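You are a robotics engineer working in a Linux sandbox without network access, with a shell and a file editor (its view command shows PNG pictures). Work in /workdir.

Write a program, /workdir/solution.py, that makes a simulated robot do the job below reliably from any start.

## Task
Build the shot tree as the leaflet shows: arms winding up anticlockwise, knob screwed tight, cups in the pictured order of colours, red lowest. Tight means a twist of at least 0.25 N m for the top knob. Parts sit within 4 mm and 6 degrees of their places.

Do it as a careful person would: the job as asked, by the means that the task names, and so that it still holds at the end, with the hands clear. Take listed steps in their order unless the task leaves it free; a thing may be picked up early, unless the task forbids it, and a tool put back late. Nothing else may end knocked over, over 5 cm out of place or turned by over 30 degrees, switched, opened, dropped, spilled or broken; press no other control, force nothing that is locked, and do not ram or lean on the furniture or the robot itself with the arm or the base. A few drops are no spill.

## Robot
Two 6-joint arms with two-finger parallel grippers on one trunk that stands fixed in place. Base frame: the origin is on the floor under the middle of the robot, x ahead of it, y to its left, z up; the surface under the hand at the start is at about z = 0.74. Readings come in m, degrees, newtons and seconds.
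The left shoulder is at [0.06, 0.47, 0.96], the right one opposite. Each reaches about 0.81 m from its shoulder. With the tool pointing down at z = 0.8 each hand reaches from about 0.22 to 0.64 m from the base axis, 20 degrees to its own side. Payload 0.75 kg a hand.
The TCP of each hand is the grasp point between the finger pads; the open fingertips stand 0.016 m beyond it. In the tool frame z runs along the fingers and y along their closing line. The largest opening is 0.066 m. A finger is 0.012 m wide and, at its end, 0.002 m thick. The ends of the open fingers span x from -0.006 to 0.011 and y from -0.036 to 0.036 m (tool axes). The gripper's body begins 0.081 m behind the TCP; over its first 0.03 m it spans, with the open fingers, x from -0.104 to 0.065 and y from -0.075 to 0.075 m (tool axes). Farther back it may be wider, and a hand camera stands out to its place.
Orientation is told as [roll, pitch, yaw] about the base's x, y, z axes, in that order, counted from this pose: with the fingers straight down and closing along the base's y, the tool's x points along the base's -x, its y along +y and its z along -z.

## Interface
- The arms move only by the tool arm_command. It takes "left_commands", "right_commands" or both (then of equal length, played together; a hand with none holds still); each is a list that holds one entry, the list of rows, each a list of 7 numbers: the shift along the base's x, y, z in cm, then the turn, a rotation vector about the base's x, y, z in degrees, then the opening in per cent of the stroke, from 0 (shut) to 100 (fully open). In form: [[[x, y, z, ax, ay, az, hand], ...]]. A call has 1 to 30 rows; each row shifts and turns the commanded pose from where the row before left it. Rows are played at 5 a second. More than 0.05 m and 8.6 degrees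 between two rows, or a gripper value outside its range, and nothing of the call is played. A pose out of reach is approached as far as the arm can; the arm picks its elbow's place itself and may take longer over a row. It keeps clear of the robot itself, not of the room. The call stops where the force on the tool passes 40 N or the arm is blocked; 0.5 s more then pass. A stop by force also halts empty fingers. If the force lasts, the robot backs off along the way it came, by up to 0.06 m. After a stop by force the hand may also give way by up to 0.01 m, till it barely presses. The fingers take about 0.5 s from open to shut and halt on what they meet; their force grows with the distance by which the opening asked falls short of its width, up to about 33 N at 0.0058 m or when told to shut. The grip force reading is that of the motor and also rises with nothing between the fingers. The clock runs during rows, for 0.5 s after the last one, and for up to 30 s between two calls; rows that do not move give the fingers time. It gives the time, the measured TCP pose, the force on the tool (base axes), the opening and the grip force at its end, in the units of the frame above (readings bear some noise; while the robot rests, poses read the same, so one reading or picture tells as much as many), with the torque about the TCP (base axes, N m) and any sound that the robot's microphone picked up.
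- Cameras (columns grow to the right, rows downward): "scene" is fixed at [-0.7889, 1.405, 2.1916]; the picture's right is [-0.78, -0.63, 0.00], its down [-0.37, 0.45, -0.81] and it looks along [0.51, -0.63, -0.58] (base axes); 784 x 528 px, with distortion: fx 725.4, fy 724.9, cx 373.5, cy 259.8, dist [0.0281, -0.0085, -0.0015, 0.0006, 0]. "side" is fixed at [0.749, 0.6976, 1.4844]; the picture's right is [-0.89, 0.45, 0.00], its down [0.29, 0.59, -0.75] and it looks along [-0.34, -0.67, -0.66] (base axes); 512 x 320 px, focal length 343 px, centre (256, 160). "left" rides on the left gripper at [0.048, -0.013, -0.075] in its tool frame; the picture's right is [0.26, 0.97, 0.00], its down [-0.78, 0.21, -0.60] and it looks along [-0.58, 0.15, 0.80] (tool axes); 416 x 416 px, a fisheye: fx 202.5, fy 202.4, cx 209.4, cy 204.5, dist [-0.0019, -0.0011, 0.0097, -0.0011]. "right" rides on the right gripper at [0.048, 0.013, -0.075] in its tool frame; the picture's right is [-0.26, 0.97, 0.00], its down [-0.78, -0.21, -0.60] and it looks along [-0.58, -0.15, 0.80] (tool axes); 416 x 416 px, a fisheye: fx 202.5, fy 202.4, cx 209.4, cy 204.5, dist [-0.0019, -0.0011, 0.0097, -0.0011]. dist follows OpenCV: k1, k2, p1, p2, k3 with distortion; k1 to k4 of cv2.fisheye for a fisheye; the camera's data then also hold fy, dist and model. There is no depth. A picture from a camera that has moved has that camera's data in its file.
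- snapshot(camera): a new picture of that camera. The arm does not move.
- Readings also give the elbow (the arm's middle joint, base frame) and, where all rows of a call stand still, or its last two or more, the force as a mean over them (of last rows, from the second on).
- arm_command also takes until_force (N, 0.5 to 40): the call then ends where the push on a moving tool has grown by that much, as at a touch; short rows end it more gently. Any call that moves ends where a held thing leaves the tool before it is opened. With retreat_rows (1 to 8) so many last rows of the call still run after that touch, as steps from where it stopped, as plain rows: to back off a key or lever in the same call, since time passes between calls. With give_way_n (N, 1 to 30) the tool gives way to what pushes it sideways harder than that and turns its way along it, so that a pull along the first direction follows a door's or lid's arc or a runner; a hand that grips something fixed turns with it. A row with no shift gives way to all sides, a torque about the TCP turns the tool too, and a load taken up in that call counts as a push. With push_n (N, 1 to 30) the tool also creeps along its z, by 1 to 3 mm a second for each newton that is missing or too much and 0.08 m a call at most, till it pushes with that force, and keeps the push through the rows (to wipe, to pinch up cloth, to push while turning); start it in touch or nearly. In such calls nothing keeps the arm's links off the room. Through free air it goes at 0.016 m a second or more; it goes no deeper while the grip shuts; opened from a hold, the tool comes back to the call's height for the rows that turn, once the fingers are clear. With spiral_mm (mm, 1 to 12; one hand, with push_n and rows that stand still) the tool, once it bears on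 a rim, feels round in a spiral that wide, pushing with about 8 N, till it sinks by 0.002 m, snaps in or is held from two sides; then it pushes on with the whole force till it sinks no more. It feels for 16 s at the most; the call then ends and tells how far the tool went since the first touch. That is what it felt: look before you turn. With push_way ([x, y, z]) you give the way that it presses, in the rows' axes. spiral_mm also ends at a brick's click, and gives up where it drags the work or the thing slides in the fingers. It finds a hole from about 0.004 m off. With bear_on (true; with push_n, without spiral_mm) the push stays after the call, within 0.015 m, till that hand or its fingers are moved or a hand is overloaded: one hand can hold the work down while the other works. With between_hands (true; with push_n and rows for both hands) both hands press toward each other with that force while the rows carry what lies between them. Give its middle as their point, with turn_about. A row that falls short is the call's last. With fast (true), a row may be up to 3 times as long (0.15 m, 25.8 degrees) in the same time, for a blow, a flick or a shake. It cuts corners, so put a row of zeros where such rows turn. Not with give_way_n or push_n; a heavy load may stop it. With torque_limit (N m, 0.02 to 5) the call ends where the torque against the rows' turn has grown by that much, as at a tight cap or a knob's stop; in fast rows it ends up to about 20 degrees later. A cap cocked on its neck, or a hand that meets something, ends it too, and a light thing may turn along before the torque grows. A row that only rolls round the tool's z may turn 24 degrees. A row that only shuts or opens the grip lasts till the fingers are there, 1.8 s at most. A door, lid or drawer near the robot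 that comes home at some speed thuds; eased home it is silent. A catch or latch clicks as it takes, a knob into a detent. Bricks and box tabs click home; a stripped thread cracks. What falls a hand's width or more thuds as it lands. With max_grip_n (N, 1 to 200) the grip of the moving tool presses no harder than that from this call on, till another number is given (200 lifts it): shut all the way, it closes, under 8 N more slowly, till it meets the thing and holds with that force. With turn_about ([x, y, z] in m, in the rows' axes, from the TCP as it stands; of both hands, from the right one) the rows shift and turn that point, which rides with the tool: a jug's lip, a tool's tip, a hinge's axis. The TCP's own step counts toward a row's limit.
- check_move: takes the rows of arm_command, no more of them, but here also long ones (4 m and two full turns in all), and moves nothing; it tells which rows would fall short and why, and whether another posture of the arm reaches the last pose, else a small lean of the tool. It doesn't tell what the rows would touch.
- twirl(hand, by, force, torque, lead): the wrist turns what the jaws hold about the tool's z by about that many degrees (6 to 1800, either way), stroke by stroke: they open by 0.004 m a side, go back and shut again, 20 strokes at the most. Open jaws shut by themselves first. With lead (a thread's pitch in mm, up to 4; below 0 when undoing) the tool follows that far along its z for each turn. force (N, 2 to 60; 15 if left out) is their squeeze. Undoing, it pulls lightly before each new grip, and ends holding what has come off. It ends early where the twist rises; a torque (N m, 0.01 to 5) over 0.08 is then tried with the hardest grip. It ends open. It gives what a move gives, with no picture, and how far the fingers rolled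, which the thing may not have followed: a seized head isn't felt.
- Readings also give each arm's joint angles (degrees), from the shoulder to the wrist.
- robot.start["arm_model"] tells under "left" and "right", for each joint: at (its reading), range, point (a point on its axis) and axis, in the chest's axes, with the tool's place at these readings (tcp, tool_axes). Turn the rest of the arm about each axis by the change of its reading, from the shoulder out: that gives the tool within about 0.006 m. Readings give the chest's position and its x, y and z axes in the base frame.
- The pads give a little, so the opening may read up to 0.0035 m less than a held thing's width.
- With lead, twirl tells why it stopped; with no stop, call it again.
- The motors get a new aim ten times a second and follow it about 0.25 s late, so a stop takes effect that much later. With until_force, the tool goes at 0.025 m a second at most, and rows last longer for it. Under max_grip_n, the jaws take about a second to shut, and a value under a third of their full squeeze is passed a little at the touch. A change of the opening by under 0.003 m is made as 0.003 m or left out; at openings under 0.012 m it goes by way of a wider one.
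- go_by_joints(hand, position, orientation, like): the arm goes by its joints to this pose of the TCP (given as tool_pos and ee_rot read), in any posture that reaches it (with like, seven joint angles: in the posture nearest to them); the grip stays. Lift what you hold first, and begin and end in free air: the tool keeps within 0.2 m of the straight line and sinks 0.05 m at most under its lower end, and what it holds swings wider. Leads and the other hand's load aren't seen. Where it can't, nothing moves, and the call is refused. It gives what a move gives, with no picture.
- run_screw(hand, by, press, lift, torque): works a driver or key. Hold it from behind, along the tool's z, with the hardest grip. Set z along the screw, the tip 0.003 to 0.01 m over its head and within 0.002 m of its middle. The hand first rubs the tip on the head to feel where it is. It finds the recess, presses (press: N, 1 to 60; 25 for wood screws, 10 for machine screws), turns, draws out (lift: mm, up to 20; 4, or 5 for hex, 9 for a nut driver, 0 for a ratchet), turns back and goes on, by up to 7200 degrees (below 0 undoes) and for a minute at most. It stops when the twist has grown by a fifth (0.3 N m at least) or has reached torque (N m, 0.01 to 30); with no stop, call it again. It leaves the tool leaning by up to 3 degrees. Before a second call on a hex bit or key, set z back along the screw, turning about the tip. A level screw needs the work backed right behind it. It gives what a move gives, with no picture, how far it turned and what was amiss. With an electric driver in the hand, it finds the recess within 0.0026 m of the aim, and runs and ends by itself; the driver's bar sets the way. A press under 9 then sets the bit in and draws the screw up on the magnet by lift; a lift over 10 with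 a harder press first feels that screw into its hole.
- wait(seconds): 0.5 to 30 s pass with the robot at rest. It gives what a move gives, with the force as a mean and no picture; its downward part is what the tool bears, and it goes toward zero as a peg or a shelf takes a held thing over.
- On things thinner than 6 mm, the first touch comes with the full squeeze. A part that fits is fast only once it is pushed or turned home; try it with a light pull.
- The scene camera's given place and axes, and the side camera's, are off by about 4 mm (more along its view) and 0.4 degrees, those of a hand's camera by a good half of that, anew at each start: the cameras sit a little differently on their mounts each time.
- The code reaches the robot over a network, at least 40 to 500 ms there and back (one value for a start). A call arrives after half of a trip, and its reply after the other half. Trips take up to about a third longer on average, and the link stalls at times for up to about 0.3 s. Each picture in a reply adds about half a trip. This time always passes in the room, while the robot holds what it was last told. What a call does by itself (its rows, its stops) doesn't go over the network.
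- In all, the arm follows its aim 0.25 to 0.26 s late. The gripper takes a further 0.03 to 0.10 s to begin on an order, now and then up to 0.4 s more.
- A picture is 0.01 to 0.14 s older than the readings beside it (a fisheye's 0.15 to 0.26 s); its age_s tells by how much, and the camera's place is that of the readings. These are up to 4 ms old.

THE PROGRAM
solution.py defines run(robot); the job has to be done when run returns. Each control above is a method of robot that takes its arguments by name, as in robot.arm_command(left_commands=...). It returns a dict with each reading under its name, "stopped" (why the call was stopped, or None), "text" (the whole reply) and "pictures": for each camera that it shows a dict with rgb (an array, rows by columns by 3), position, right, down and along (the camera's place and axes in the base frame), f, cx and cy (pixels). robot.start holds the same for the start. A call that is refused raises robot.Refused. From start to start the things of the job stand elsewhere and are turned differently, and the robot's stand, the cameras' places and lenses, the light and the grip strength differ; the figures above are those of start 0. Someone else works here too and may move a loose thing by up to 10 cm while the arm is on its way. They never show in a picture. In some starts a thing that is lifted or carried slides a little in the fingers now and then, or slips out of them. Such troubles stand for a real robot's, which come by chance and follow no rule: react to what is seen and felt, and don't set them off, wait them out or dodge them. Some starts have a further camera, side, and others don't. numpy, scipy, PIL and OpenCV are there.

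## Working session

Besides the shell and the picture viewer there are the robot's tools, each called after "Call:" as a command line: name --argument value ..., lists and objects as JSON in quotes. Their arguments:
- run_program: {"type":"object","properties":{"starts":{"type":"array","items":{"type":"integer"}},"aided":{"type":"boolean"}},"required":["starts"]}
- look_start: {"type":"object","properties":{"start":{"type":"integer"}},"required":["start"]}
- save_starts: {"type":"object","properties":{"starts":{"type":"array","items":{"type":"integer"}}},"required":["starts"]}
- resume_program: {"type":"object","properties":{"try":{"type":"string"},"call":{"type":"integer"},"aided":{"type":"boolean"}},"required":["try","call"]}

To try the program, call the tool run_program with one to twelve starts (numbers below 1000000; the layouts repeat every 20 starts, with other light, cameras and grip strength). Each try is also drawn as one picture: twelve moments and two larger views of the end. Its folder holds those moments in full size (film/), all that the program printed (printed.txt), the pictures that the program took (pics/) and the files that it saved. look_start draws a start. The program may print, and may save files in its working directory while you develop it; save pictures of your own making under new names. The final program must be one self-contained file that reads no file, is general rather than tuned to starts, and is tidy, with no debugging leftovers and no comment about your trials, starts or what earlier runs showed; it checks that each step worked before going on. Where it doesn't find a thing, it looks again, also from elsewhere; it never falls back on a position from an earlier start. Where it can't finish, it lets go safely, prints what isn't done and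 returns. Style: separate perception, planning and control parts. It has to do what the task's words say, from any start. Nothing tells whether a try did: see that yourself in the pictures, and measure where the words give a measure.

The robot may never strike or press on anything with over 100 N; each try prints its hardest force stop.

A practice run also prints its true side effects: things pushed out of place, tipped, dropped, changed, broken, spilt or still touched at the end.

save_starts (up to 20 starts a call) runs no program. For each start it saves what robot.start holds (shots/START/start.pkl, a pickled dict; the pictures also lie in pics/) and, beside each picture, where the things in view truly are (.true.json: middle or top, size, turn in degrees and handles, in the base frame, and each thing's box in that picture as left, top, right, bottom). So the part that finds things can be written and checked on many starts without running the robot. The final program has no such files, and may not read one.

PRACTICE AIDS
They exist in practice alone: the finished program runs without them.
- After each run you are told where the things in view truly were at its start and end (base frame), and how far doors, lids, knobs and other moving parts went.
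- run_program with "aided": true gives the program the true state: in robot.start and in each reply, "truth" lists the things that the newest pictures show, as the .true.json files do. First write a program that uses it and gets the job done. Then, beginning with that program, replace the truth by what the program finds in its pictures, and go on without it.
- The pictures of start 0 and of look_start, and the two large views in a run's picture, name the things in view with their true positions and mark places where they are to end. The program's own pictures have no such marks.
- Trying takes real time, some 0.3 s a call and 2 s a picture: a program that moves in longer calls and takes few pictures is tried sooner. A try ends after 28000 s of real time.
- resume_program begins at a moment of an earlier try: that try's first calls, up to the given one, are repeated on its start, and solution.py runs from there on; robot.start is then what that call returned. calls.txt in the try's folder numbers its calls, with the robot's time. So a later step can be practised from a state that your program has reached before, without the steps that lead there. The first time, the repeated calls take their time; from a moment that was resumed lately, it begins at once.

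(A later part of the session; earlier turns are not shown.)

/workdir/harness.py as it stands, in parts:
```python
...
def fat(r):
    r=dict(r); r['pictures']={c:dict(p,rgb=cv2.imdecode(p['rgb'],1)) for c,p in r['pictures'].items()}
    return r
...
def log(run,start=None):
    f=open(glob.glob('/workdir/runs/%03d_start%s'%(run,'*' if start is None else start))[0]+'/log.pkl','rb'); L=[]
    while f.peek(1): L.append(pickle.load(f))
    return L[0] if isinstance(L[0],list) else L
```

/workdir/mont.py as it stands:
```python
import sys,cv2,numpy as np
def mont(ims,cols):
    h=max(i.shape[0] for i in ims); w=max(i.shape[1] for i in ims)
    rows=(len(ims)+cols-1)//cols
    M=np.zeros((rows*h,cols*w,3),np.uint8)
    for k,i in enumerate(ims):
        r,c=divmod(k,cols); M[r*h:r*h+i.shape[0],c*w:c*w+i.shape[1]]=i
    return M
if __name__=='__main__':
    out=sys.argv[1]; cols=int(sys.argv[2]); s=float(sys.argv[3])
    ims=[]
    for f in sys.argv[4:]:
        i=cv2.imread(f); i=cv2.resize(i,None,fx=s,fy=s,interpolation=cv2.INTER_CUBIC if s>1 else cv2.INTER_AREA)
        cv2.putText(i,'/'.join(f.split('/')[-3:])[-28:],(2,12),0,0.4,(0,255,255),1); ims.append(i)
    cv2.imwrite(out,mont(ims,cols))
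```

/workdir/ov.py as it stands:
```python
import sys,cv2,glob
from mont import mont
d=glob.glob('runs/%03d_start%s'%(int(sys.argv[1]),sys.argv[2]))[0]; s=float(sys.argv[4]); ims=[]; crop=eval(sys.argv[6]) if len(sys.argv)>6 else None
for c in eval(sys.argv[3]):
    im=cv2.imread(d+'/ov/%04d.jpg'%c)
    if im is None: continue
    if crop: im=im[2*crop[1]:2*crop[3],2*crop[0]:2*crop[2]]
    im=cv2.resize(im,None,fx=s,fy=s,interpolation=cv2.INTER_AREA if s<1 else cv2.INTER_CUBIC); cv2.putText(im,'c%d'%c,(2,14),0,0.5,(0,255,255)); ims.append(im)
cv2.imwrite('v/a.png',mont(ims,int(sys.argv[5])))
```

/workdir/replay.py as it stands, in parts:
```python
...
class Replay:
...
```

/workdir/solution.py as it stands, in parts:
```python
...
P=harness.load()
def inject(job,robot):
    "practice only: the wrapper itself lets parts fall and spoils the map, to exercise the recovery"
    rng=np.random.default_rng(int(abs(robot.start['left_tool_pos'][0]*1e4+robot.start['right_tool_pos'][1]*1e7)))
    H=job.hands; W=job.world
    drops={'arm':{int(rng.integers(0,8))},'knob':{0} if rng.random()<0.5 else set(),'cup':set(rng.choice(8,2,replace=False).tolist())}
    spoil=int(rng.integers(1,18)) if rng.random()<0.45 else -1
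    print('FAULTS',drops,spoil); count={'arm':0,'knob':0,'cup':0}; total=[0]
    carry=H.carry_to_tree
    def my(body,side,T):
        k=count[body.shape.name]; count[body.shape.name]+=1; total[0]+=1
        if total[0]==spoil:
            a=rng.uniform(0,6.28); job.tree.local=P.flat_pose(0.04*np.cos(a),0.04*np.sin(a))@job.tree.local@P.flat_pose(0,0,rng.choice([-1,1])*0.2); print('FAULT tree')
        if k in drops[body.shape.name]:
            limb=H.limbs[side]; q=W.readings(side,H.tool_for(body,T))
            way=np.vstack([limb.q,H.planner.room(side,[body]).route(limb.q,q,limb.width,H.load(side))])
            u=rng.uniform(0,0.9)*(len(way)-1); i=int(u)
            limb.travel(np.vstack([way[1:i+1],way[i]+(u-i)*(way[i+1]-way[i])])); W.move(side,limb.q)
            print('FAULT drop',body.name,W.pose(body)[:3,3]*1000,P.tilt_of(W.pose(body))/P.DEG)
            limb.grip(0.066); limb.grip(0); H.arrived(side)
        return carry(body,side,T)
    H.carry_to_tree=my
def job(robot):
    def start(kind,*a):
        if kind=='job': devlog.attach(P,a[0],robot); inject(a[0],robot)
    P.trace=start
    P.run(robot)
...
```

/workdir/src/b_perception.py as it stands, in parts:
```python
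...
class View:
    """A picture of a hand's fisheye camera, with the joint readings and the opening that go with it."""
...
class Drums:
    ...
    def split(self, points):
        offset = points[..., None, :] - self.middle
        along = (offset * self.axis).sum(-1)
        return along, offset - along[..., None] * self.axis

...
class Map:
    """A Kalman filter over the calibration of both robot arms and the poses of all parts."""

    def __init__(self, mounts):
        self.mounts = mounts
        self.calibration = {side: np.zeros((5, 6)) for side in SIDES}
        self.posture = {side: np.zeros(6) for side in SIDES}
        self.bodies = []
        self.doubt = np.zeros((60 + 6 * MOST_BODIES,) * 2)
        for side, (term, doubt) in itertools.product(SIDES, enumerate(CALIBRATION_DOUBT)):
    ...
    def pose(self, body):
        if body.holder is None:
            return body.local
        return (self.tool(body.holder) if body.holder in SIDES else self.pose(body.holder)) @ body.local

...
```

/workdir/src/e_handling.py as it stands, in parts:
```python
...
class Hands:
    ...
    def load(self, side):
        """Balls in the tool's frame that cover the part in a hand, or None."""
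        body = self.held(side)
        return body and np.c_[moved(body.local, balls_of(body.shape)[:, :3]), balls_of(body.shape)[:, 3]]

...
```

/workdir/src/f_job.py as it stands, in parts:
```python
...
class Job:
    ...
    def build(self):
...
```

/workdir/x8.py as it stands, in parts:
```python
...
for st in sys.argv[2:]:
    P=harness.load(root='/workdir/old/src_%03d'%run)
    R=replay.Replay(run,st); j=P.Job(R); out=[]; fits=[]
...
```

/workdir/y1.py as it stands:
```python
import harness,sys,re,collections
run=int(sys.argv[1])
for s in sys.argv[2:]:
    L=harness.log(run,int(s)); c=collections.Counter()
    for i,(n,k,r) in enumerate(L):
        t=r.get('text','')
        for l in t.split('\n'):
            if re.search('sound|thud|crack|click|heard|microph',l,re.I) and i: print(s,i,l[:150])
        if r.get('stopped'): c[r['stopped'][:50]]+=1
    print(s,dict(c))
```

View /workdir/v/a.png

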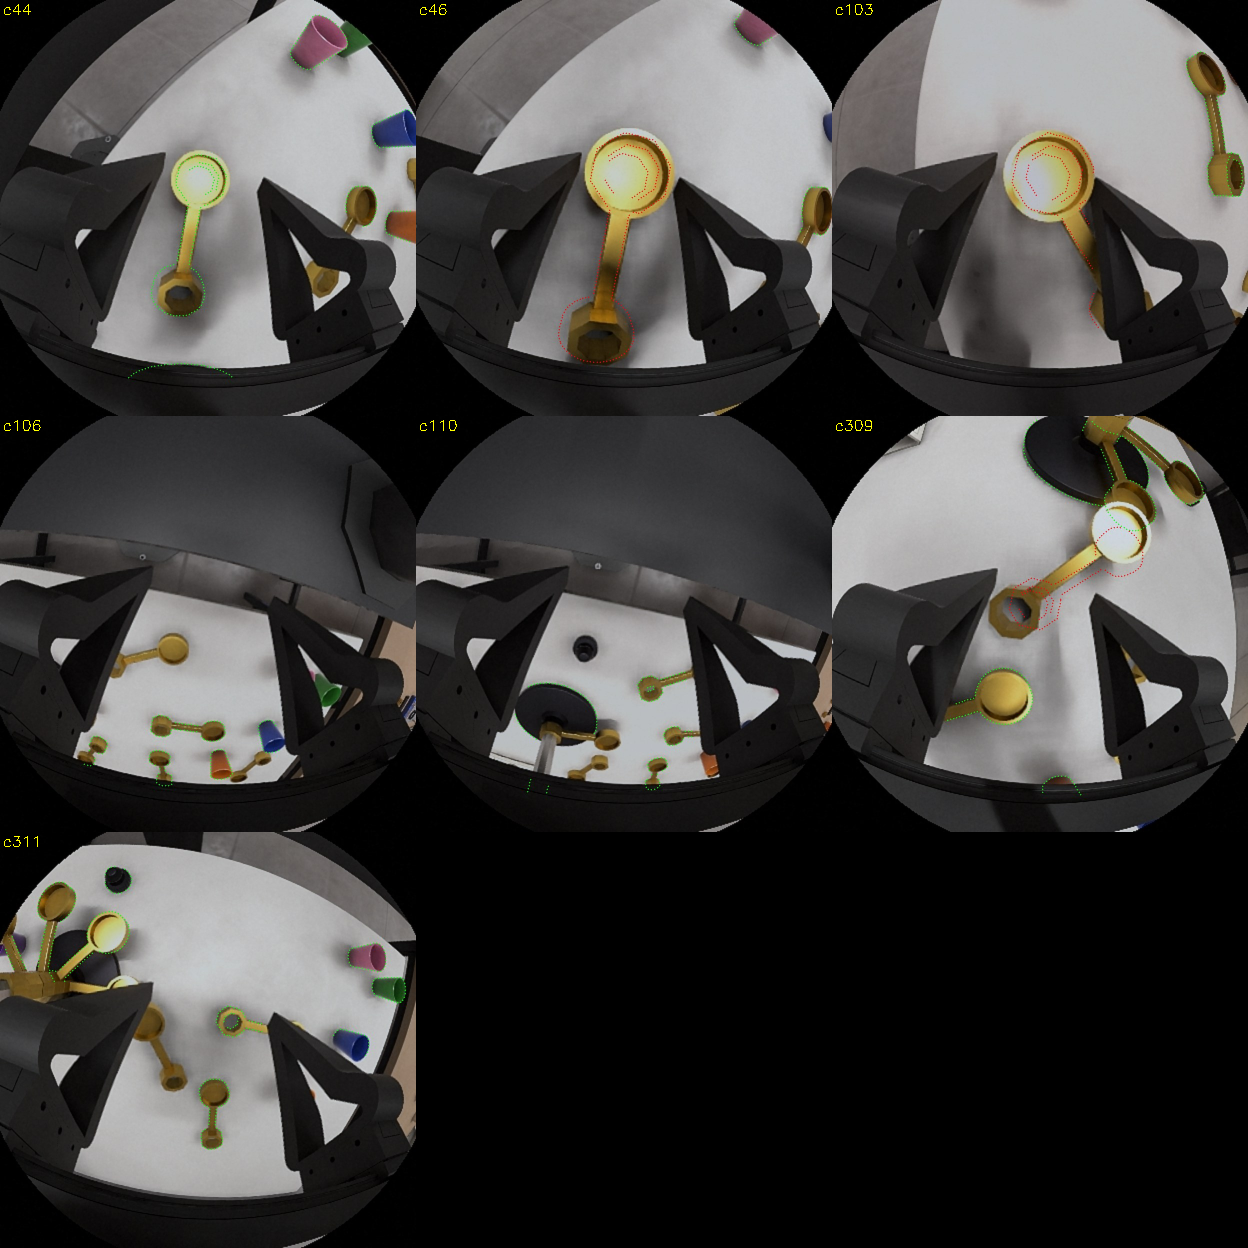

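```bash
cd /workdir; grep -n -A24 "c121 TROUBLE" runs/032_start514/out.txt | cut -c1-190; grep -A12 "c155 search" runs/032_start514/out.txt | sed 's/np.float64//g'| cut -c1-200; python3 ov.py 32 514 "[124,126,128,132,157,165]" 0.5 3
```

```text
127:c121 TROUBLE the tree is not where it was
128-Setback: the tree is not where it was
129-   path c122 l at [465.58   2.47 295.13] err [-0.15  0.05 -0.38] [-0.07 -0.16 -0.01] F [ 1.9 -1.8  0. ] T [ 0.01 -0.09  0.03] w 35.2
130-   look c123 arm*:0.42/0.83/2 blu:0.78/0.44/0 n 9 LOST tree LOST teal cup LOST blue cup LOST arm
131-c123 put down arm left [0.57 0.17 0.  ]
132-   look c124 arm*:0.42/0.84/1 pin:0.77/0.59/0 n 8 LOST tree LOST teal cup LOST blue cup LOST arm
133-   travel c127 l [-0.06  0.02 -0.26 -0.26  0.05  0.34]
134-   look c128 arm*:0.42/0.68/7 n 4 LOST tree LOST teal cup LOST blue cup LOST arm
135-   path c129 l at [563.33 167.6   30.23] err [ 3.7  -0.03  6.35] [-0.94 -0.46  1.04] F [ 2.7 -1.5  1.7] T [-0.16  0.27  0.11] w 35.3
136-   look c130 arm*:0.42/0.10/2 n 4 LOST tree LOST teal cup LOST blue cup LOST arm
137-   path c131 l at [563.99 167.62  28.83] err [ 4.34 -0.01  9.96] [-0.98 -0.91  0.29] F [2.2 0.5 8. ] T [-0.07  0.05  0.24] w 35.3
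138-   path c133 l at [561.06 167.    82.52] err [-1.15 -0.26 -0.83] [ 0.64  0.09 -0.21] F [ 1.1  0.3 -1.1] T [0.01 0.01 0.01] w 52.2
139-   look c134 arm:0.82/0.50/2 n 4 LOST tree LOST teal cup LOST blue cup LOST arm
140-   travel c136 l [ 0.01 -0.83  2.22 -0.   -1.39  0.13]
141-   look c137 arm:1.00/0.50/1 n 8 LOST tree LOST teal cup LOST blue cup LOST arm
142-   travel c138 l [-0.36 -0.53  0.39  0.01 -0.16 -0.06]
143-   travel c139 r [ 0.05  0.34 -1.04  0.02  0.83 -0.01]
144-   look c140  n 6 LOST tree LOST teal cup LOST blue cup LOST arm
145-   tree again 0.78883797 [464.  -8.] -4.0 7.000984277522129 1.3472293524519596
146-   travel c141 r [-0.08  0.01  0.21  0.22 -0.22 -0.06]
147-   look c142 tre:0.68/0.97/5 n 7 LOST teal cup LOST blue cup LOST arm
148-yaw [ 1  1  1  1  1  0  1  5  9 11 13 13 13 10  8  4  2  3  2  2  2  2  1]
149-   travel c143 r [-0.05  0.05 -0.06  0.03 -0.05 -0.21]
150-   look c144 tre:0.74/0.90/1 n 7 LOST teal cup LOST blue cup LOST arm
151-yaw [ 0  1  2  2  3  2  4  9 17 22 26 27 26 19 14  7  3  3  3  2  2  1  0]
c155 search arm
   travel c157 l [-0.09  0.22 -1.32  0.08  1.05 -0.15]
   look c158 tre:0.25/1.00/1 n 6 LOST arm
   travel c159 l [ 0.18 -0.14  0.43 -0.1  -0.19 -0.02]
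   travel c160 r [-0.18  0.09 -0.53 -0.15  0.35 -0.04]
   look c161  n 5 LOST arm
   in place 0.0 [ 278.81 -206.03   -0.03] 0.09836710699425788
   again arm []
   travel c162 r [-0.34  0.47 -0.1  -0.06  0.08 -0.15]
   look c163 tre:0.39/0.98/0 n 7 LOST arm
   in place 0.0 [ 278.83 -206.04   -0.03] 0.0985366197310766
   again arm []
   travel c165 r [ 0.14  0.31 -0.61 -0.04  0.58  0.38][ WARN:0@0.016] global loadsave.cpp:275 findDecoder imread_('runs/032_start514/ov/0126.jpg'): can't open/read file: check file path/integrity
[ WARN:0@0.021] global loadsave.cpp:275 findDecoder imread_('runs/032_start514/ov/0132.jpg'): can't open/read file: check file path/integrity
[ WARN:0@0.021] global loadsave.cpp:275 findDecoder imread_('runs/032_start514/ov/0157.jpg'): can't open/read file: check file path/integrity
[ WARN:0@0.021] global loadsave.cpp:275 findDecoder imread_('runs/032_start514/ov/0165.jpg'): can't open/read file: check file path/integrity
```

View /workdir/v/a.png

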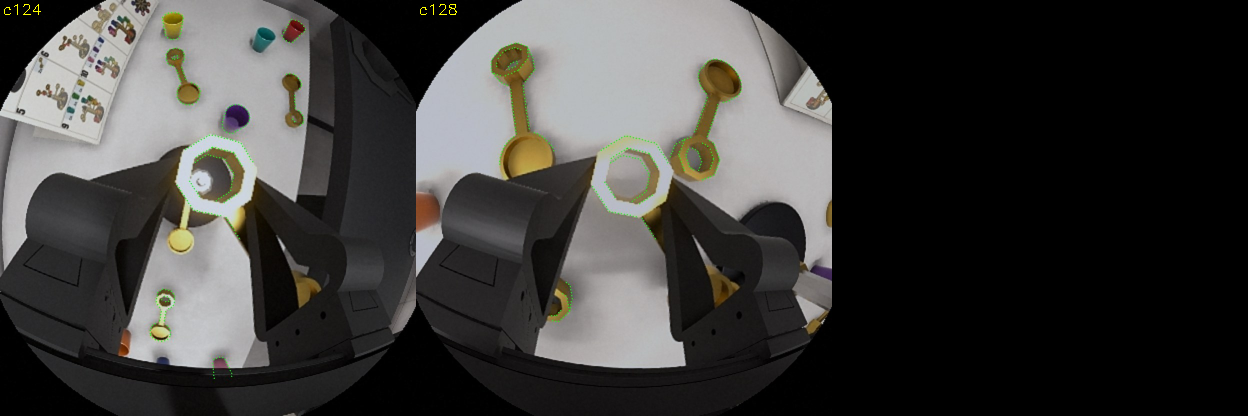

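```bash
cd /workdir; grep -A42 "c346 released" runs/032_start500/out.txt | grep -v straight | sed 's/np.float64//g'| cut -c1-190; grep -A16 "c314 put down" runs/032_start500/out.txt | cut -c1-150;  grep -A14 "c53 search" runs/032_start500/out.txt | sed 's/np.float64//g'| cut -c1-250; python3 y1.py 32 500
```

```text
c346 released at 0.16 0.0005
c346 ===== arm 8 on the post
c346 relay 3.6765 0.9728
c346 reach arm left tilt 15 below az -45 cost 0.0
   travel c348 r [ 0.12  0.21 -0.56 -0.14  0.36  0.21]
   travel c350 l [-0.01  0.15 -0.4  -0.11  0.47 -0.24]
   look c351 arm:0.81/0.01/0 n 4 LOST arm
c351 TROUBLE the arm is not where it was
Setback: the arm is not where it was
c351 search arm
   travel c353 l [-0.04 -0.14  0.    0.02  0.03 -0.15]
   look c354  n 4 LOST arm
   travel c355 l [-0.01  0.26 -0.21 -0.12  0.05  0.04]
   look c356 tre:0.31/0.97/0 n 7 LOST arm
   in place 0.01948051948051948 [327.01 132.77  -0.15] 0.3427607423480444
   again arm []
   travel c358 l [ 0.02  0.34 -0.49  0.07  0.42 -0.05]
   look c359  n 7 LOST arm
   in place 0.015198569546395632 [330.69 132.02  -0.01] 0.17470295181281753
   again arm []
   travel c360 l [ 0.02 -0.2   0.19  0.07  0.17 -0.23]
   look c361 tre:0.43/0.98/0 n 10 LOST arm
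   in place 0.03711558854718982 [333.71 141.83   0.19] 0.027393889227274787
   again arm []
   travel c362 l [ 0.06  0.03 -0.12  0.05  0.15 -0.1 ]
   look c363 tre:0.44/0.95/0 n 10 LOST arm
   in place 0.0410681577171503 [333.79 142.22  -0.19] 0.6065911223378314
   again arm []
   travel c364 l [ 0.1   0.35 -0.32  0.02  0.42  0.16]
   look c365 tre:0.45/0.90/0 n 12 LOST arm
   in place 0.06457160725453409 [325.31 134.4   -0.1 ] 0.2858758607443144
   again arm []
   travel c367 l [-0.05  0.06  0.13  0.09  0.1   0.02]
   look c368 tre:0.44/0.86/0 n 10 LOST arm
   in place 0.06855145158838728 [332.7  133.6   -0.05] 0.33146445057902396
   again arm []
c314 put down arm left [ 0.39 -0.18  0.  ]
   look c315 arm*:0.83/0.30/17 n 3
   in hand [0.26, 0.19, 0.14, 0.19, 0.21, 0.32, 0.22, 0.23, 0.3, 0.77, 1.0, 0.63, 0.51, 0.42, 0.44, 0.23, 0.2]
   travel c317 l [-0.19  0.24  0.07 -0.13  0.28  0.02]
   look c318 tre:0.35/0.96/3 arm*:0.80/0.94/0 n 7
   path c319 l at [ 311.86 -102.29   26.37] err [-0.   -0.51  0.78] [-0.09 -0.23 -0.06] F [ 0.  -0.8 -1.6] T [0.07 0.03 0.06] w 45.1
   look c320 arm*:0.80/0.99/0 n 3
   path c321 l at [ 312.75 -103.87   25.14] err [ 0.9  -2.07  4.62] [-0.41 -0.18  0.16] F [ 0.3 -1.  -0.9] T [ 0.06 -0.04  0.08] w 45.1
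   path c323 l at [ 313.28 -103.85   79.93] err [ 0.44  0.2  -0.39] [ 0.2   0.   -0.15] F [ 0.4  0.7 -0.4] T [-0.02  0.04  0.  ] w 62.2
   look c324 tre:0.33/0.97/3 n 8
c324 reach arm right tilt 34 top az 0 cost 0.6
   travel c326 l [-0.56  0.09 -0.44  0.22  0.15 -0.64]
   travel c327 r [ 0.03 -0.26  0.22 -0.06  0.09  0.12]
   look c328 tre:0.16/0.97/1 n 5
   path c329 r at [ 393.91 -184.67   18.67] err [-0.1  -0.04 -0.02] [ 0.05 -0.1   0.06] F [ 2.5  0.3 -0.1] T [0.   0.09 0.04] w 52.9
   look c330 tre:0.19/0.92/6 n 2
   align [0.68 0.38 0.35]
c53 search arm
   travel c54 l [ 0.04  0.34 -0.21  0.08  0.08  0.1 ]
   look c55 arm:1.00/0.73/17 tre:0.82/0.90/2 n 9 LOST arm
   travel c56 l [-0.05 -0.2  -0.42  0.17  0.16 -0.42]
   look c57 tre:0.93/0.92/1 n 11 LOST arm
   in place 0.23333333333333334 [461.43  -0.13  -0.71] 0.29616999054103194
   again arm [(((1.0140441959627922), (0.7339092140921409), 0), array([ 0.33,  0.15, -0.  ])), (((0.4094723178970918), (0.18601158549667451), 0), array([ 0.33,  0.04, -0.  ])), (((0.8894128377178268), (0.716093229744728), 1), array([0.34, 0.15, 0.02]
c57 ===== arm 1 on the post
c57 reach arm right tilt 30 top az 0 cost 0.5
   travel c58 l [ 0.27 -0.15  0.47 -0.23 -0.32  0.17]
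   travel c59 r [-0.03 -0.24  0.5   0.03 -0.21  0.06]
   look c60 tre:0.31/0.85/2 n 6
   path c61 r at [ 425.21 -217.04   19.9 ] err [-0.11  0.37  0.5 ] [-0.02 -0.08 -0.12] F [ 0.9  1.3 -1.1] T [-0.03  0.03 -0.03] w 52.9
   look c62 tre:0.21/0.26/3 n 6
   align [0.21 0.35 0.18]
500 51 heard: thud, thud
500 316 heard: thud, thud
500 {'stopped in row 7 (right hand): the held thing left': 1}
```

```bash
cd /workdir; cat replay.py; sed -n 60,90p fake.py; for s in 501 502 508 510 512 516; do echo == $s; grep -A30 -E "FAULT drop (arm|blue|yellow)" runs/032_start$s/out.txt | grep -E "FAULT|again|TROUBLE|reach" | sed 's/np.float64//g; s/array//g; s/\(\.[0-9][0-9]\)[0-9]*/\1/g; s/[()]//g' | cut -c1-330 | head -7; done
```

```text
import os; os.environ['OMP_NUM_THREADS']=os.environ['OPENBLAS_NUM_THREADS']='1'
import harness, numpy as np
class End(Exception): pass
class Replay:
    class Refused(Exception): pass
    def __init__(s,run,start,upto=10**9):
        s.L=harness.log(run,start); s.start=harness.fat(s.L[0][2]); s.log=[s.L[0]]; s.upto=upto
    def __getattr__(s,name):
        def call(**k):
            i=len(s.log)
            if i>=len(s.L) or i>s.upto: raise End('end of log')
            if s.L[i][0]!=name: raise End('diverged at %d: %s vs %s'%(i,name,s.L[i][0]))
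            s.log.append(s.L[i]); return harness.fat(s.L[i][2])
        return call
  for s in eval(sys.argv[1]):
    R,j=make(s%20,seed=s//20); t=time.process_time(); out=[]
    if len(j.world.bodies)<18: print(s,'incomplete'); continue
    def trace(kind,*a):
        if kind=='step':
            if a[0]=='reach': out.append('%s%s%.1f'%(a[1].split()[0][:3],a[2][0].upper(),a[3]['cost']))
            elif a[0]=='put down': out.append('>')
            elif a[0]=='arc': out.append('arc%d'%a[1])
            elif a[0]=='TROUBLE': out.append('\n  !!%s!!'%a[1])
    P.trace=trace
    if len(sys.argv)>2: devlog.attach(P,j,R,False)
    j.build(); j.hands.withdraw()
    if j.to_do(): out.append('FAILED')
    print(s,j.tree.local[:2,3],round(P.yaw_of(j.tree.local)/D),'calls',len(R.log),'cpu %d'%(time.process_time()-t),' '.join(out),flush=True)
== 501
FAULT drop arm [323.07 -35.73 195.63] 15.61
c224 TROUBLE the arm slipped out of the left hand
   again arm [0.75, 0.49, 0, [ 0.39, -0.13,  0.  ], 0.45, 0.24, 0, [0.39, 0.03, 0.  ], 0.66, 0.48, 1, [ 0.38, -0.14,  0.02], 0.24, 0.12, 1, [0.26, 0.02, 0.02], 1.16, 0.92, 2, [ 0.33, -0.05,  0.02], 0.47, 0.35, 2, [ 0.35, -0.08,  0.02], 0.88, 0.64, 3, [ 0.39, -0.13,  0.02], 0.35, 0.23, 3, [ 0.39, -0.18,  0.02]]
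c229 reach arm right tilt 15 below az 135 cost 0.1
c246 reach arm right tilt 30 top az 45 cost 0.6
== 502
FAULT drop arm [465.51  11.82 269.75] 33.73
c171 TROUBLE the arm slipped out of the left hand
   again arm [1.19, 0.88, 0, [ 0.26, -0.04, -0.  ], 0.86, 0.62, 0, [ 0.37, -0.05, -0.  ], 0.87, 0.68, 1, [ 0.26, -0.04,  0.02], 0.77, 0.64, 1, [ 0.38, -0.04,  0.02], 0.54, 0.38, 2, [ 0.31, -0.12,  0.02], 0.41, 0.35, 2, [ 0.31, -0.1 ,  0.02], 0.67, 0.53, 3, [ 0.32, -0.11,  0.02], 0.16, 0.10, 3, [ 0.27, -0.04,  0.02]]
c176 reach arm left tilt 38 top az 135 cost 0.7
FAULT drop yellow cup [ 500.12 -381.63   70.18] 1.47
c732 TROUBLE the yellow cup slipped out of the right hand
   again yellow cup [0.71, 0.40, 0, [ 0.42, -0.38, -0.  ], 1.27, 1.0, 1, [ 0.47, -0.38,  0.02], 0.56, 0.35, 2, [ 0.43, -0.37,  0.06]]
== 508
FAULT drop arm [516.68 -99.55 265.75] 18.31
c167 TROUBLE the arm slipped out of the right hand
   again arm [1.08, 0.79, 0, [ 0.53, -0.08,  0.  ], 0.41, 0.18, 0, [ 0.54, -0.18,  0.  ], 0.79, 0.60, 1, [ 0.62, -0.13,  0.02], 0.33, 0.20, 1, [ 0.53, -0.19,  0.02], 0.69, 0.52, 2, [ 0.61, -0.13,  0.02], 0.61, 0.51, 2, [ 0.53, -0.08,  0.02], 0.57, 0.40, 3, [ 0.52, -0.09,  0.02], 0.30, 0.20, 3, [0.56, 0.02, 0.02]]
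c172 reach arm right tilt 25 below az 30 dish cost 0.7
c188 reach arm right tilt 30 top az 45 cost 0.5
== 510
FAULT drop arm [529.79  22.96 270.01] 13.98
c69 TROUBLE the arm slipped out of the left hand
   again arm [0.66, 0.39, 0, [0.56, 0.11, 0.  ], 0.33, 0.11, 0, [ 0.57,  0.02, -0.  ], 0.53, 0.37, 1, [0.55, 0.12, 0.02], 0.23, 0.12, 1, [0.56, 0.02, 0.02], 0.48, 0.30, 2, [0.55, 0.12, 0.02], 0.53, 0.44, 2, [0.69, 0.04, 0.02], 0.66, 0.48, 3, [0.65, 0.09, 0.02], 0.49, 0.39, 3, [0.69, 0.05, 0.02]]
   again arm [0.68, 0.42, 0, [0.56, 0.11, 0.  ], 0.42, 0.20, 0, [ 0.62, -0.01,  0.  ], 0.61, 0.44, 1, [0.55, 0.12, 0.03], 0.36, 0.24, 1, [ 0.64, -0.01,  0.02], 0.49, 0.32, 2, [0.55, 0.12, 0.02], 0.28, 0.19, 2, [0.56, 0.11, 0.02], 0.71, 0.54, 3, [0.65, 0.09, 0.02], 0.38, 0.28, 3, [0.7 , 0.05, 0.02]]
   again arm [0.75, 0.50, 0, [0.56, 0.12, 0.  ], 0.54, 0.30, 0, [ 0.66, -0.01,  0.  ], 0.56, 0.40, 1, [0.56, 0.12, 0.02], 0.44, 0.31, 1, [ 0.66, -0.02,  0.02], 0.62, 0.46, 2, [0.56, 0.13, 0.02], 0.37, 0.27, 2, [0.56, 0.12, 0.02], 0.84, 0.69, 3, [0.65, 0.09, 0.02], 0.37, 0.27, 3, [0.56, 0.01, 0.02]]
c81 TROUBLE no way to clear the arm away
c81 TROUBLE no way to clear the arm away
== 512
FAULT drop arm [ 536.81 -163.04  276.38] 19.27
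c230 TROUBLE the arm slipped out of the right hand
   again arm [0.78, 0.48, 0, [ 0.58, -0.15, -0.  ], 0.35, 0.12, 0, [ 0.63, -0.08, -0.  ], 0.63, 0.44, 1, [ 0.56, -0.16,  0.02], 0.30, 0.18, 1, [ 0.6 , -0.26,  0.02], 1.24, 1.0, 2, [ 0.66, -0.19,  0.02], 0.45, 0.33, 2, [ 0.51, -0.14,  0.02], 0.99, 0.77, 3, [ 0.57, -0.16,  0.02], 0.47, 0.35, 3, [ 0.52, -0.15,  0.02]]
c235 TROUBLE no way to clear the arm away
c235 TROUBLE no way to clear the arm away
c235 TROUBLE no way to clear the arm away
c235 reach arm left tilt 15 below az 0 cost 0.0
== 516
FAULT drop arm [ 495.47 -177.34  221.87] 35.93
c84 TROUBLE the arm slipped out of the right hand
   again arm [0.71, 0.45, 0, [ 0.49, -0.18,  0.  ], 0.55, 0.34, 0, [ 0.56, -0.07,  0.  ], 0.58, 0.40, 1, [ 0.49, -0.18,  0.02], 0.29, 0.19, 1, [ 0.66, -0.09,  0.02], 0.71, 0.51, 2, [ 0.49, -0.18,  0.02], 0.50, 0.39, 2, [ 0.56, -0.17,  0.02], 0.60, 0.41, 3, [ 0.58, -0.15,  0.02], 0.31, 0.21, 3, [ 0.45, -0.22,  0.02]]
   again arm [0.67, 0.40, 0, [ 0.49, -0.18,  0.  ], 0.53, 0.32, 0, [ 0.56, -0.07,  0.  ], 0.61, 0.42, 1, [ 0.49, -0.18,  0.02], 0.30, 0.19, 1, [ 0.66, -0.09,  0.02], 0.72, 0.52, 2, [ 0.49, -0.18,  0.02], 0.47, 0.36, 2, [ 0.56, -0.17,  0.02], 0.61, 0.41, 3, [ 0.58, -0.15,  0.02], 0.39, 0.28, 3, [ 0.46, -0.21,  0.02]]
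   again arm [0.77, 0.51, 0, [ 0.49, -0.18,  0.  ], 0.41, 0.20, 0, [ 0.55, -0.07,  0.  ], 0.69, 0.52, 1, [ 0.48, -0.18,  0.02], 0.20, 0.10, 1, [ 0.66, -0.09,  0.02], 0.74, 0.58, 2, [ 0.49, -0.18,  0.02], 0.26, 0.16, 2, [ 0.65, -0.18,  0.02], 0.72, 0.55, 3, [ 0.58, -0.16,  0.02], 0.27, 0.17, 3, [ 0.63, -0.13,  0.02]]
   again arm [0.79, 0.50, 0, [ 0.49, -0.18, -0.  ], 0.51, 0.30, 0, [ 0.55, -0.07, -0.  ], 0.74, 0.56, 1, [ 0.49, -0.18,  0.02], 0.23, 0.12, 1, [ 0.66, -0.1 ,  0.02], 0.65, 0.49, 2, [ 0.49, -0.17,  0.02], 0.30, 0.20, 2, [ 0.65, -0.18,  0.02], 0.76, 0.59, 3, [ 0.58, -0.16,  0.02], 0.25, 0.15, 3, [ 0.63, -0.13,  0.02]]
   again arm [0.90, 0.63, 0, [ 0.49, -0.17,  0.  ], 0.44, 0.23, 0, [ 0.56, -0.07,  0.  ], 0.77, 0.60, 1, [ 0.49, -0.18,  0.02], 0.32, 0.20, 1, [ 0.66, -0.09,  0.02], 0.66, 0.51, 2, [ 0.48, -0.18,  0.02], 0.30, 0.20, 2, [ 0.64, -0.18,  0.02], 0.75, 0.60, 3, [ 0.59, -0.16,  0.02], 0.32, 0.22, 3, [ 0.63, -0.14,  0.02]]
```

```bash
cd /workdir; cat > y4.py <<'EOF'
import sys,cv2,glob,re,numpy as np,os
# search pictures after a line that matches
run=sys.argv[1]; rows=[]
for arg in sys.argv[2:]:
    s,c=arg.split(':'); fs=[f for f in sorted(glob.glob(f'runs/{run}_start{s}/ov/*.jpg')) if int(os.path.basename(f)[:4])>=int(c)][:3]
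    ims=[cv2.resize(cv2.imread(f),(480,480),interpolation=cv2.INTER_AREA)[30:420] for f in fs]
    for im,f in zip(ims,fs): cv2.putText(im,s+' '+f[-8:-4],(5,20),0,0.6,(0,255,255),2)
    rows.append(np.hstack(ims))
cv2.imwrite('v/a.png',np.vstack(rows))
EOF
python3 y4.py 032 510:70 512:231 516:85 501:225
```

```text
(no output)
```

View /workdir/v/a.png

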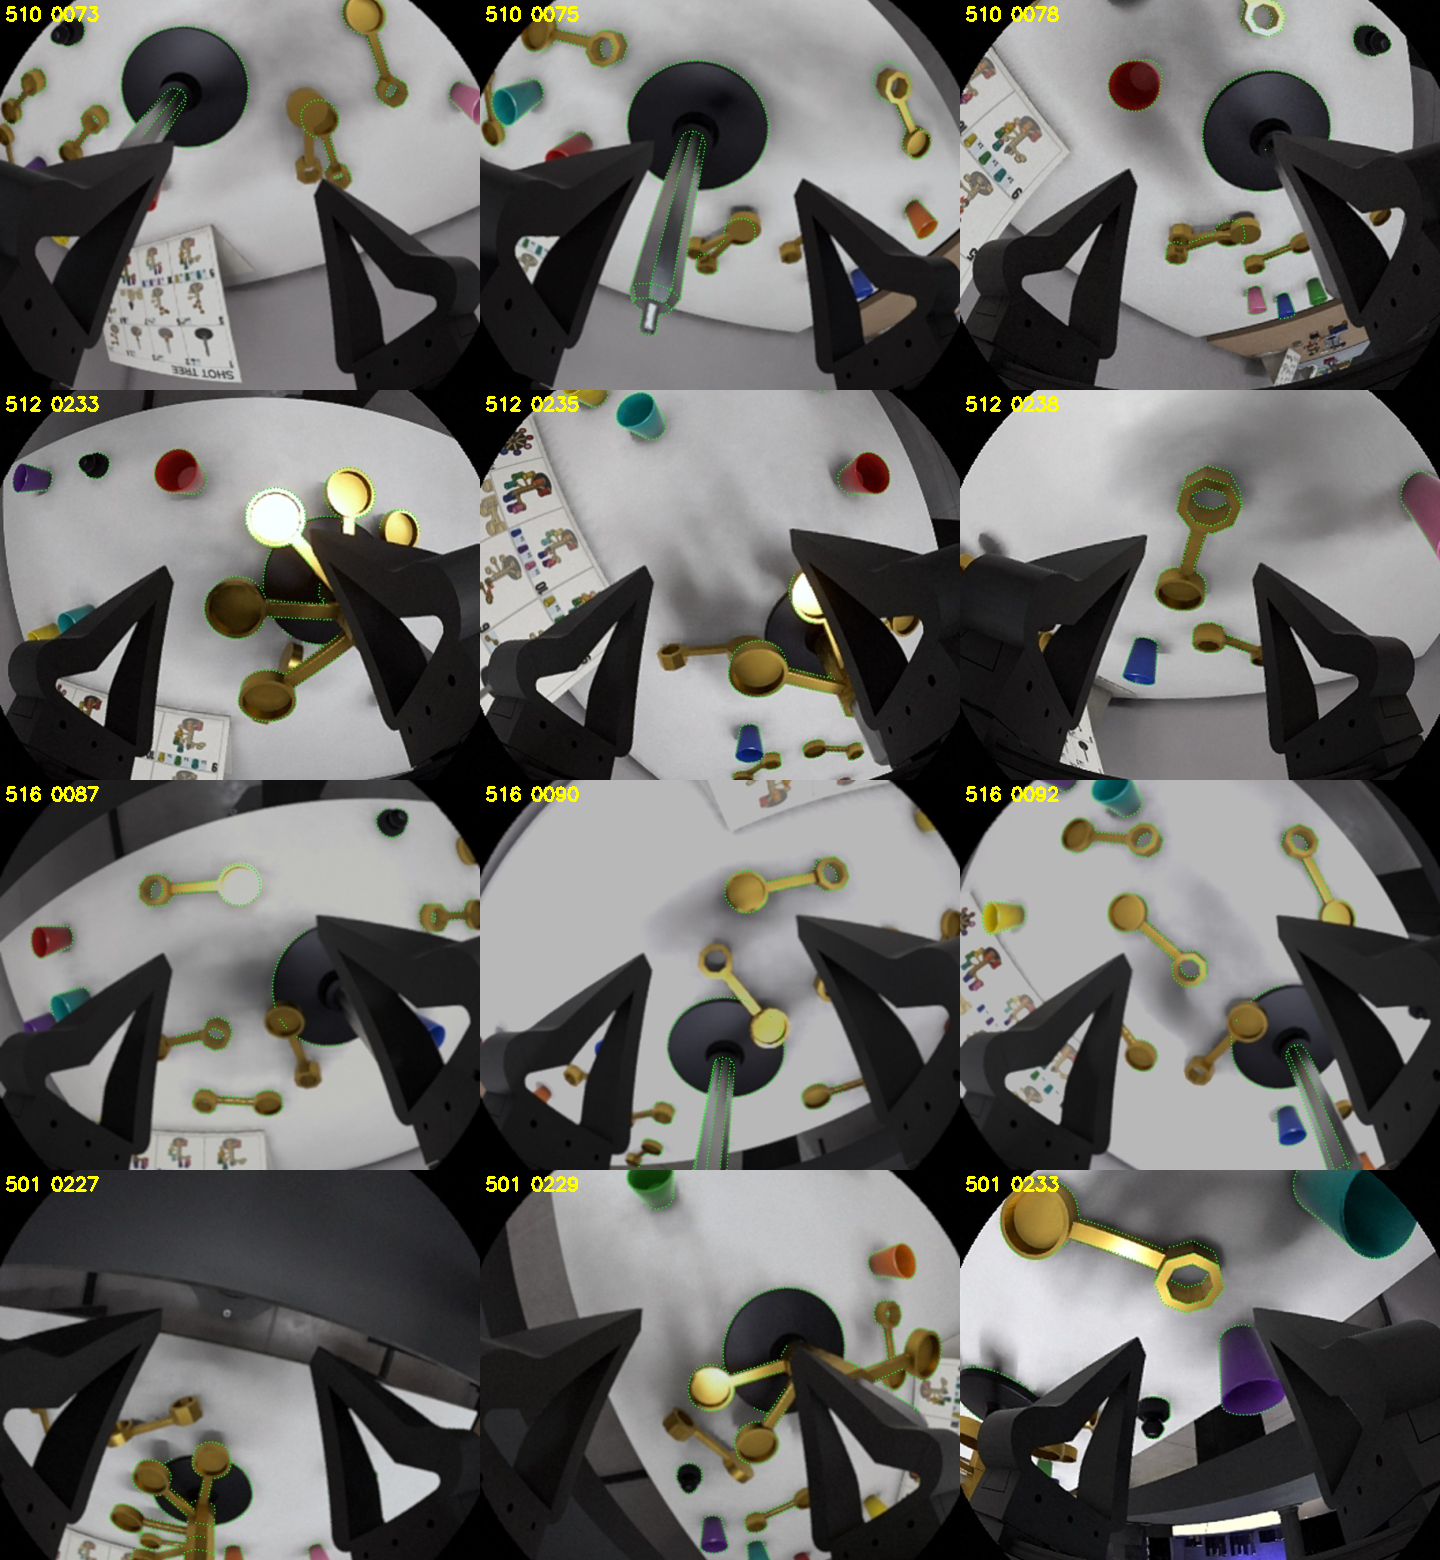

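```bash
cd /workdir; mkdir -p states; cat > st.py <<'EOF'
"plain copies of a job's state"
import numpy as np,copy,harness
def dump(P,job):
    W=job.world; B=W.bodies; ix=lambda b:B.index(b) if isinstance(b,P.Body) else b
    return copy.deepcopy(dict(mounts=W.mounts,calibration=W.calibration,posture=W.posture,doubt=W.doubt,
      bodies=[(b.shape.name,b.colour,ix(b.holder),b.local,b.lost,b.hanging) for b in B],stack=[ix(b) for b in job.stack],tight=job.tight,
      extent=job.planner.extent.__dict__,active=job.hands.active,limbs={s:(l.command,l.opening,l.q,l.width) for s,l in job.hands.limbs.items()}))
def world(P,S,W=None):
    S=copy.deepcopy(S); W=W or P.Map(S['mounts']); W.mounts,W.calibration,W.posture,W.doubt=S['mounts'],S['calibration'],S['posture'],S['doubt']; W.bodies[:]=[]
    for n,c,*_ in S['bodies']: W.add(getattr(P,n.upper()),c)
    for b,(_,_,h,l,lost,hang) in zip(W.bodies,S['bodies']): b.holder=W.bodies[h] if isinstance(h,int) else h; b.local,b.lost,b.hanging=l,lost,hang
    return W
def restore(P,job,S):
    W=world(P,S,job.world); job.tree,job.knob=W.bodies[0],W.bodies[-1]; job.arms=[b for b in W.bodies if b.shape is P.ARM]
    job.cups=sorted((b for b in W.bodies if b.shape is P.CUP),key=lambda b:P.COLOUR_ORDER.index(b.colour))
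    job.stack=[W.bodies[i] for i in S['stack']]; job.tight=S['tight']; job.planner.extent.__dict__.update(copy.deepcopy(S['extent'])); job.hands.active=S['active']
    for s,l in job.hands.limbs.items(): l.command,l.opening,l.q,l.width=S['limbs'][s]
    job.survey=lambda:None
def view(P,W,v):
    side,pic,q,opening,camera=v; V=P.View(side,harness.fat(dict(pictures={side:pic}))['pictures'][side],W.mounts[side],q,opening); V.camera=camera; return V
EOF
cat > y5.py <<'EOF'
import sys,pickle,types,replay,harness,st,numpy as np,cv2,io,contextlib
cv2.setNumThreads(1)
run=int(sys.argv[1])
for s in map(int,sys.argv[2:]):
    P=harness.load(root='/workdir/old/src_%03d'%run); R=replay.Replay(run,s); job=P.Job(R); out=[]
    src=open('runs/%03d_start%d/solution.py'%(run,s)).read()
    if 'def inject' in src:
        ns={'P':P,'np':np}; exec(src[src.index('def inject'):src.index('def job')],ns); ns['inject'](job,R)
    pic=job.hands.picture
    def picture(side):
        v=pic(side); v.raw=(side,R.log[-1][2]['pictures'][side],v.q,job.hands.limbs[side].width); v.call=len(R.log)-1; return v
    job.hands.picture=picture
    fa=P.find_again
    def again(W,views,body):
        S=st.dump(P,job); S.update(kind='again',call=len(R.log)-1,body=W.bodies.index(body),views=[v.raw+(v.camera,) for v in views])
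        S['ok']=fa(W,views,body); S['result']=W.pose(body); out.append(S); return S['ok']
    P.find_again=again
    def trace(kind,*a):
        if kind=='step' and a[0]=='TROUBLE': out.append(dict(st.dump(P,job),kind='trouble',call=len(R.log)-1,text=str(a[1])))
    P.trace=trace
    try:
        with contextlib.redirect_stdout(io.StringIO()): job.build()
    except replay.End as e: print(e)
    pickle.dump(out[:70],open('states/%d_%d.pkl'%(run,s),'wb')); print(run,s,len(out),flush=True)
EOF
(python3 y5.py 32 501 502 508 510 > y5a.txt 2>&1; python3 y5.py 31 405 407 417 >> y5a.txt 2>&1) & (python3 y5.py 32 512 516 514 500 > y5b.txt 2>&1; python3 y5.py 30 309 310 >> y5b.txt 2>&1) & sleep 5; grep -B12 -A6 "wrist cannot" runs/032_start502/out.txt | cut -c1-170 | head -24; grep -A22 "FAULT drop yellow" runs/032_start502/out.txt | grep -v "look\|again" | cut -c1-150
```

```text
   look c363 tre:0.26/0.95/0 arm*:0.86/0.84/0 n 12
   align [1.24 0.72 0.43]
   path c364 l at [467.25   5.94 205.2 ] err [ 0.22 -0.11  1.94] [-0.09 -0.11  0.22] F [-4.1  4.2 -1.8] T [ 0.    0.   -0.02] w 35.1
   look c365 tre:0.22/0.81/0 arm*:0.75/0.73/7 n 12
c365 threaded? 3 [  0.09   0.18 190.45   0.15   0.49   0.38]
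   path c366 l at [468.85   4.48 203.31] err [ 1.81 -1.81 14.19] [-0.94 -0.9  -0.06] F [-6.5  7.9  6.9] T [0.24 0.14 0.06] w 35.1
   look c367 tre:0.27/0.91/2 arm*:0.76/0.74/1 n 12
c367 seat 0.0509 0.0149 6.0831
   path c368 l at [467.79   5.49 202.82] err [ 0.77 -0.73  0.93] [0.12 0.14 0.31] F [-5.3  4.9 -1.5] T [0.17 0.12 0.02] w 35.1
   path c369 l at [468.69   4.31 199.86] err [ 1.67 -1.91 17.13] [-1.29 -1.13 -0.03] F [-7.2  6.9  6.4] T [0.09 0.04 0.09] w 35.1
   look c370 tre:0.33/0.90/0 arm*:0.76/0.77/2 n 12
c370 seat 0.0494 0.0176 6.1583
c371 TROUBLE the left wrist cannot follow
Setback: the left wrist cannot follow
   path c372 l at [467.62   4.93 239.54] err [-0.21 -0.08  0.47] [-0.01  0.02  0.05] F [ 0.3 -1.5  0.8] T [-0.02  0.01  0.03] w 52.2
c372 ===== arm 7 on the post
c372 relay inf 0.8349
c372 reach arm left tilt 15 below az 180 cost 0.0
   travel c373 l [-0.15 -0.16 -0.41  0.6   0.67 -0.78]
   look c374 arm:0.29/0.08/0 n 10
FAULT drop yellow cup [ 500.12 -381.63   70.18] 1.4725417974735555
c732 TROUBLE the yellow cup slipped out of the right hand
Setback: the yellow cup slipped out of the right hand
c733 search yellow cup
   travel c734 r [ 0.31 -0.11  0.12 -0.08 -0.06  0.29]
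   travel c736 r [0.02 0.23 0.07 0.04 0.02 0.01]
   in place 0.047619047619047616 [ 497.4  -380.44   -0.04] 0.08648640170062263
c737 ===== yellow cup in its dish
c737 reach yellow cup right tilt 40 below az 15 cost 0.6
   travel c738 r [-0.43 -0.1   0.16 -0.64 -0.23  0.4 ]
   path c740 r at [ 416.17 -367.29   27.55] err [-1.73  0.03  0.54] [-0.16  0.18 -0.06] F [-1.  -1.5  0. ] T [0.01 0.   0.01] w 60.1
   align [1.11 1.04 0.66]
   grip 0.0419 0.043
   path c743 r at [ 416.48 -367.17   80.67] err [-0.16  0.03 -1.59] [-0.2   0.13 -0.16] F [ 0.5 -0.6 -2.2] T [ 0.03 -0.01  0.  ] w 41.9
   travel c746 r [-0.04  0.5  -0.86  0.54  0.74 -0.56]
   path c748 r at [371.45  -3.39 145.34] err [0.62 1.45 0.52] [ 0.09  0.   -0.15] F [ 1.5  3.5 -0.1] T [-0.01  0.05 -0.01] w 41.9
```

```bash
cd /workdir; awk '/^c301 TROUBLE/,/^c365 threaded/' runs/032_start502/out.txt | sed 's/np.float64//g' | grep -v again | cut -c1-170 | tail -62
```

```text
   look c324 tre:0.26/0.72/1 arm*:0.86/0.69/0 n 11
   align [0.85 1.13 0.15]
   path c325 l at [466.24   6.87 218.93] err [-1.38  1.08 -0.6 ] [-0.19  0.18  0.13] F [-0.3 -0.2 -1.7] T [0.12 0.05 0.01] w 35.1
   look c326 tre:0.26/0.78/2 arm*:0.86/0.67/0 n 11
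   align [1.67 0.66 0.28]
   path c327 l at [467.13   6.33 222.6 ] err [-0.43  0.55  3.06] [ 0.08 -0.1  -0.25] F [-3.5  4.2 -2.1] T [-0.04  0.06 -0.01] w 35.1
   look c328 tre:0.32/0.78/0 arm*:0.86/0.66/0 n 11
   align [0.67 2.85 0.33]
   path c329 l at [468.06   5.14 221.12] err [ 0.55 -0.64  1.58] [-0.23 -0.13 -0.2 ] F [ 0.8 -1.1 -0.8] T [ 0.03  0.05 -0.02] w 35.1
   look c330 tre:0.31/0.82/0 arm*:0.86/0.68/0 n 11
   align [0.73 1.66 0.28]
   path c331 l at [468.54   4.3  211.13] err [ 1.02 -1.46  6.65] [-0.58 -0.57 -0.02] F [ 0.4 -1.4  3.3] T [-0.01 -0.02 -0.03] w 35.1
   look c332 tre:0.26/0.60/0 arm*:0.75/0.70/0 n 11
c332 threaded? 0 [  0.83  -0.3  195.55  -0.13   4.57  -0.38]
   path c333 l at [468.42   5.1  216.35] err [-0.11  0.74 -4.77] [ 0.13  0.44 -0.1 ] F [-1.1 -0.7 -2.2] T [0.01 0.01 0.04] w 35.1
   path c334 l at [468.45   5.79 218.64] err [ 1.27 -0.1   0.38] [ 0.18 -0.11  0.03] F [ 2.8 -3.4 -0.9] T [0.12 0.07 0.04] w 35.1
   look c335 tre:0.28/0.93/0 arm*:0.85/0.76/0 n 12
   align [1.38 0.32 0.37]
   path c336 l at [467.97   6.66 217.86] err [ 0.81  0.78 -0.47] [-0.27 -0.28  0.36] F [ 3.9 -2.9 -0.3] T [0.11 0.12 0.03] w 35.1
   look c337 tre:0.26/0.90/0 arm*:0.85/0.75/0 n 12
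   align [1.1  0.43 0.55]
   path c338 l at [466.75   6.61 217.46] err [-0.41  0.73 -0.89] [ 0.29 -0.11 -0.01] F [-0.1  0.2 -1.5] T [0.06 0.08 0.09] w 35.1
   look c339 tre:0.29/0.95/0 arm*:0.85/0.74/0 n 12
   align [1.05 0.97 0.33]
   path c340 l at [466.37   6.28 217.43] err [-0.76  0.41 -0.93] [0.17 0.36 0.15] F [-2.2  2.4 -1.6] T [-0.08 -0.01 -0.02] w 35.1
   look c341 tre:0.27/0.90/0 arm*:0.85/0.74/0 n 11
   align [0.75 1.03 0.42]
   path c342 l at [467.17   5.73 207.72] err [ 0.07 -0.14  4.37] [-0.28 -0.31  0.04] F [ 0.2  0.7 -1.7] T [-0.05  0.02 -0.02] w 35.1
   look c343 tre:0.20/0.88/0 arm*:0.75/0.73/6 n 12
c343 threaded? 1 [  0.16  -0.   192.91   0.17   0.19   0.03]
   path c344 l at [466.24   6.56 207.93] err [-0.92  0.82 -9.78] [ 0.78  0.49 -0.28] F [ 4.5 -5.5 -6.8] T [ 0.08  0.01 -0.01] w 35.1
   path c345 l at [467.78   5.1  222.89] err [ 0.75 -0.8   4.62] [-0.64 -0.52  0.25] F [-0.6  0.8 -1.7] T [-0.03  0.01 -0.03] w 35.1
   look c346 tre:0.28/0.90/0 arm*:0.85/0.78/0 n 12
   align [0.72 4.42 0.45]
   path c347 l at [465.92   4.94 220.6 ] err [-1.08 -0.97  2.35] [-0.21 -0.07 -0.39] F [-0.8  1.2 -1.4] T [ 0.   -0.01  0.  ] w 35.1
   look c348 tre:0.26/0.89/1 arm*:0.85/0.78/0 n 12
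   align [1.57 2.57 0.46]
   path c349 l at [466.67   6.25 219.63] err [-0.3   0.31  1.34] [ 0.15 -0.02 -0.01] F [-1.5  0.  -1. ] T [-0.03 -0.03  0.  ] w 35.1
   look c350 tre:0.27/0.93/0 arm*:0.86/0.75/0 n 12
   align [0.47 1.34 0.09]
   path c351 l at [467.12   5.74 206.83] err [ 0.14 -0.22  3.55] [-0.33 -0.16  0.07] F [0.1 0.4 1.1] T [ 0.03  0.07 -0.05] w 35.1
   look c352 tre:0.22/0.81/0 arm*:0.76/0.77/0 n 12
c352 threaded? 2 [  0.15   0.1  192.04   0.02  -0.26   0.06]
   path c353 l at [466.16   7.15 207.15] err [-0.92  1.22 -9.57] [0.6  0.81 0.15] F [ 3.1 -2.8 -7.8] T [-0.07  0.03 -0.07] w 35.1
   path c354 l at [467.4    6.02 222.4 ] err [0.44 0.1  4.17] [-0.18 -0.33  0.04] F [-0.2 -0.2 -1.5] T [ 0.08  0.01 -0.03] w 35.1
   look c355 tre:0.26/0.95/0 arm*:0.86/0.79/0 n 12
   align [0.43 4.31 0.35]
   path c356 l at [467.31   5.3  222.8 ] err [ 0.31 -0.69  4.56] [-0.58 -0.2   0.26] F [ 1.2 -0.1 -1.9] T [-0.05 -0.03 -0.04] w 35.1
   look c357 tre:0.26/0.95/0 arm*:0.86/0.79/0 n 12
   align [0.75 4.61 0.63]
   path c358 l at [466.12   6.15 220.05] err [-0.9   0.15  1.81] [0.17 0.07 0.07] F [ 0.3  0.2 -1.8] T [-0.07  0.   -0.03] w 35.1
   look c359 tre:0.26/0.95/0 arm*:0.86/0.78/0 n 12
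   align [0.92 1.67 0.26]
   path c360 l at [465.38   5.35 219.46] err [-1.64 -0.67  1.22] [ 0.08  0.06 -0.34] F [-1.6  1.8 -2. ] T [ 0.    0.   -0.03] w 35.1
   look c361 tre:0.27/0.92/0 arm*:0.86/0.77/0 n 12
   align [1.58 1.34 0.41]
   path c362 l at [468.16   5.6  218.9 ] err [ 1.14 -0.42  0.67] [-0.27 -0.29  0.02] F [-0.9  1.7 -1.2] T [-0.03 -0.02 -0.01] w 35.1
   look c363 tre:0.26/0.95/0 arm*:0.86/0.84/0 n 12
   align [1.24 0.72 0.43]
   path c364 l at [467.25   5.94 205.2 ] err [ 0.22 -0.11  1.94] [-0.09 -0.11  0.22] F [-4.1  4.2 -1.8] T [ 0.    0.   -0.02] w 35.1
   look c365 tre:0.22/0.81/0 arm*:0.75/0.73/7 n 12
c365 threaded? 3 [  0.09   0.18 190.45   0.15   0.49   0.38]
```

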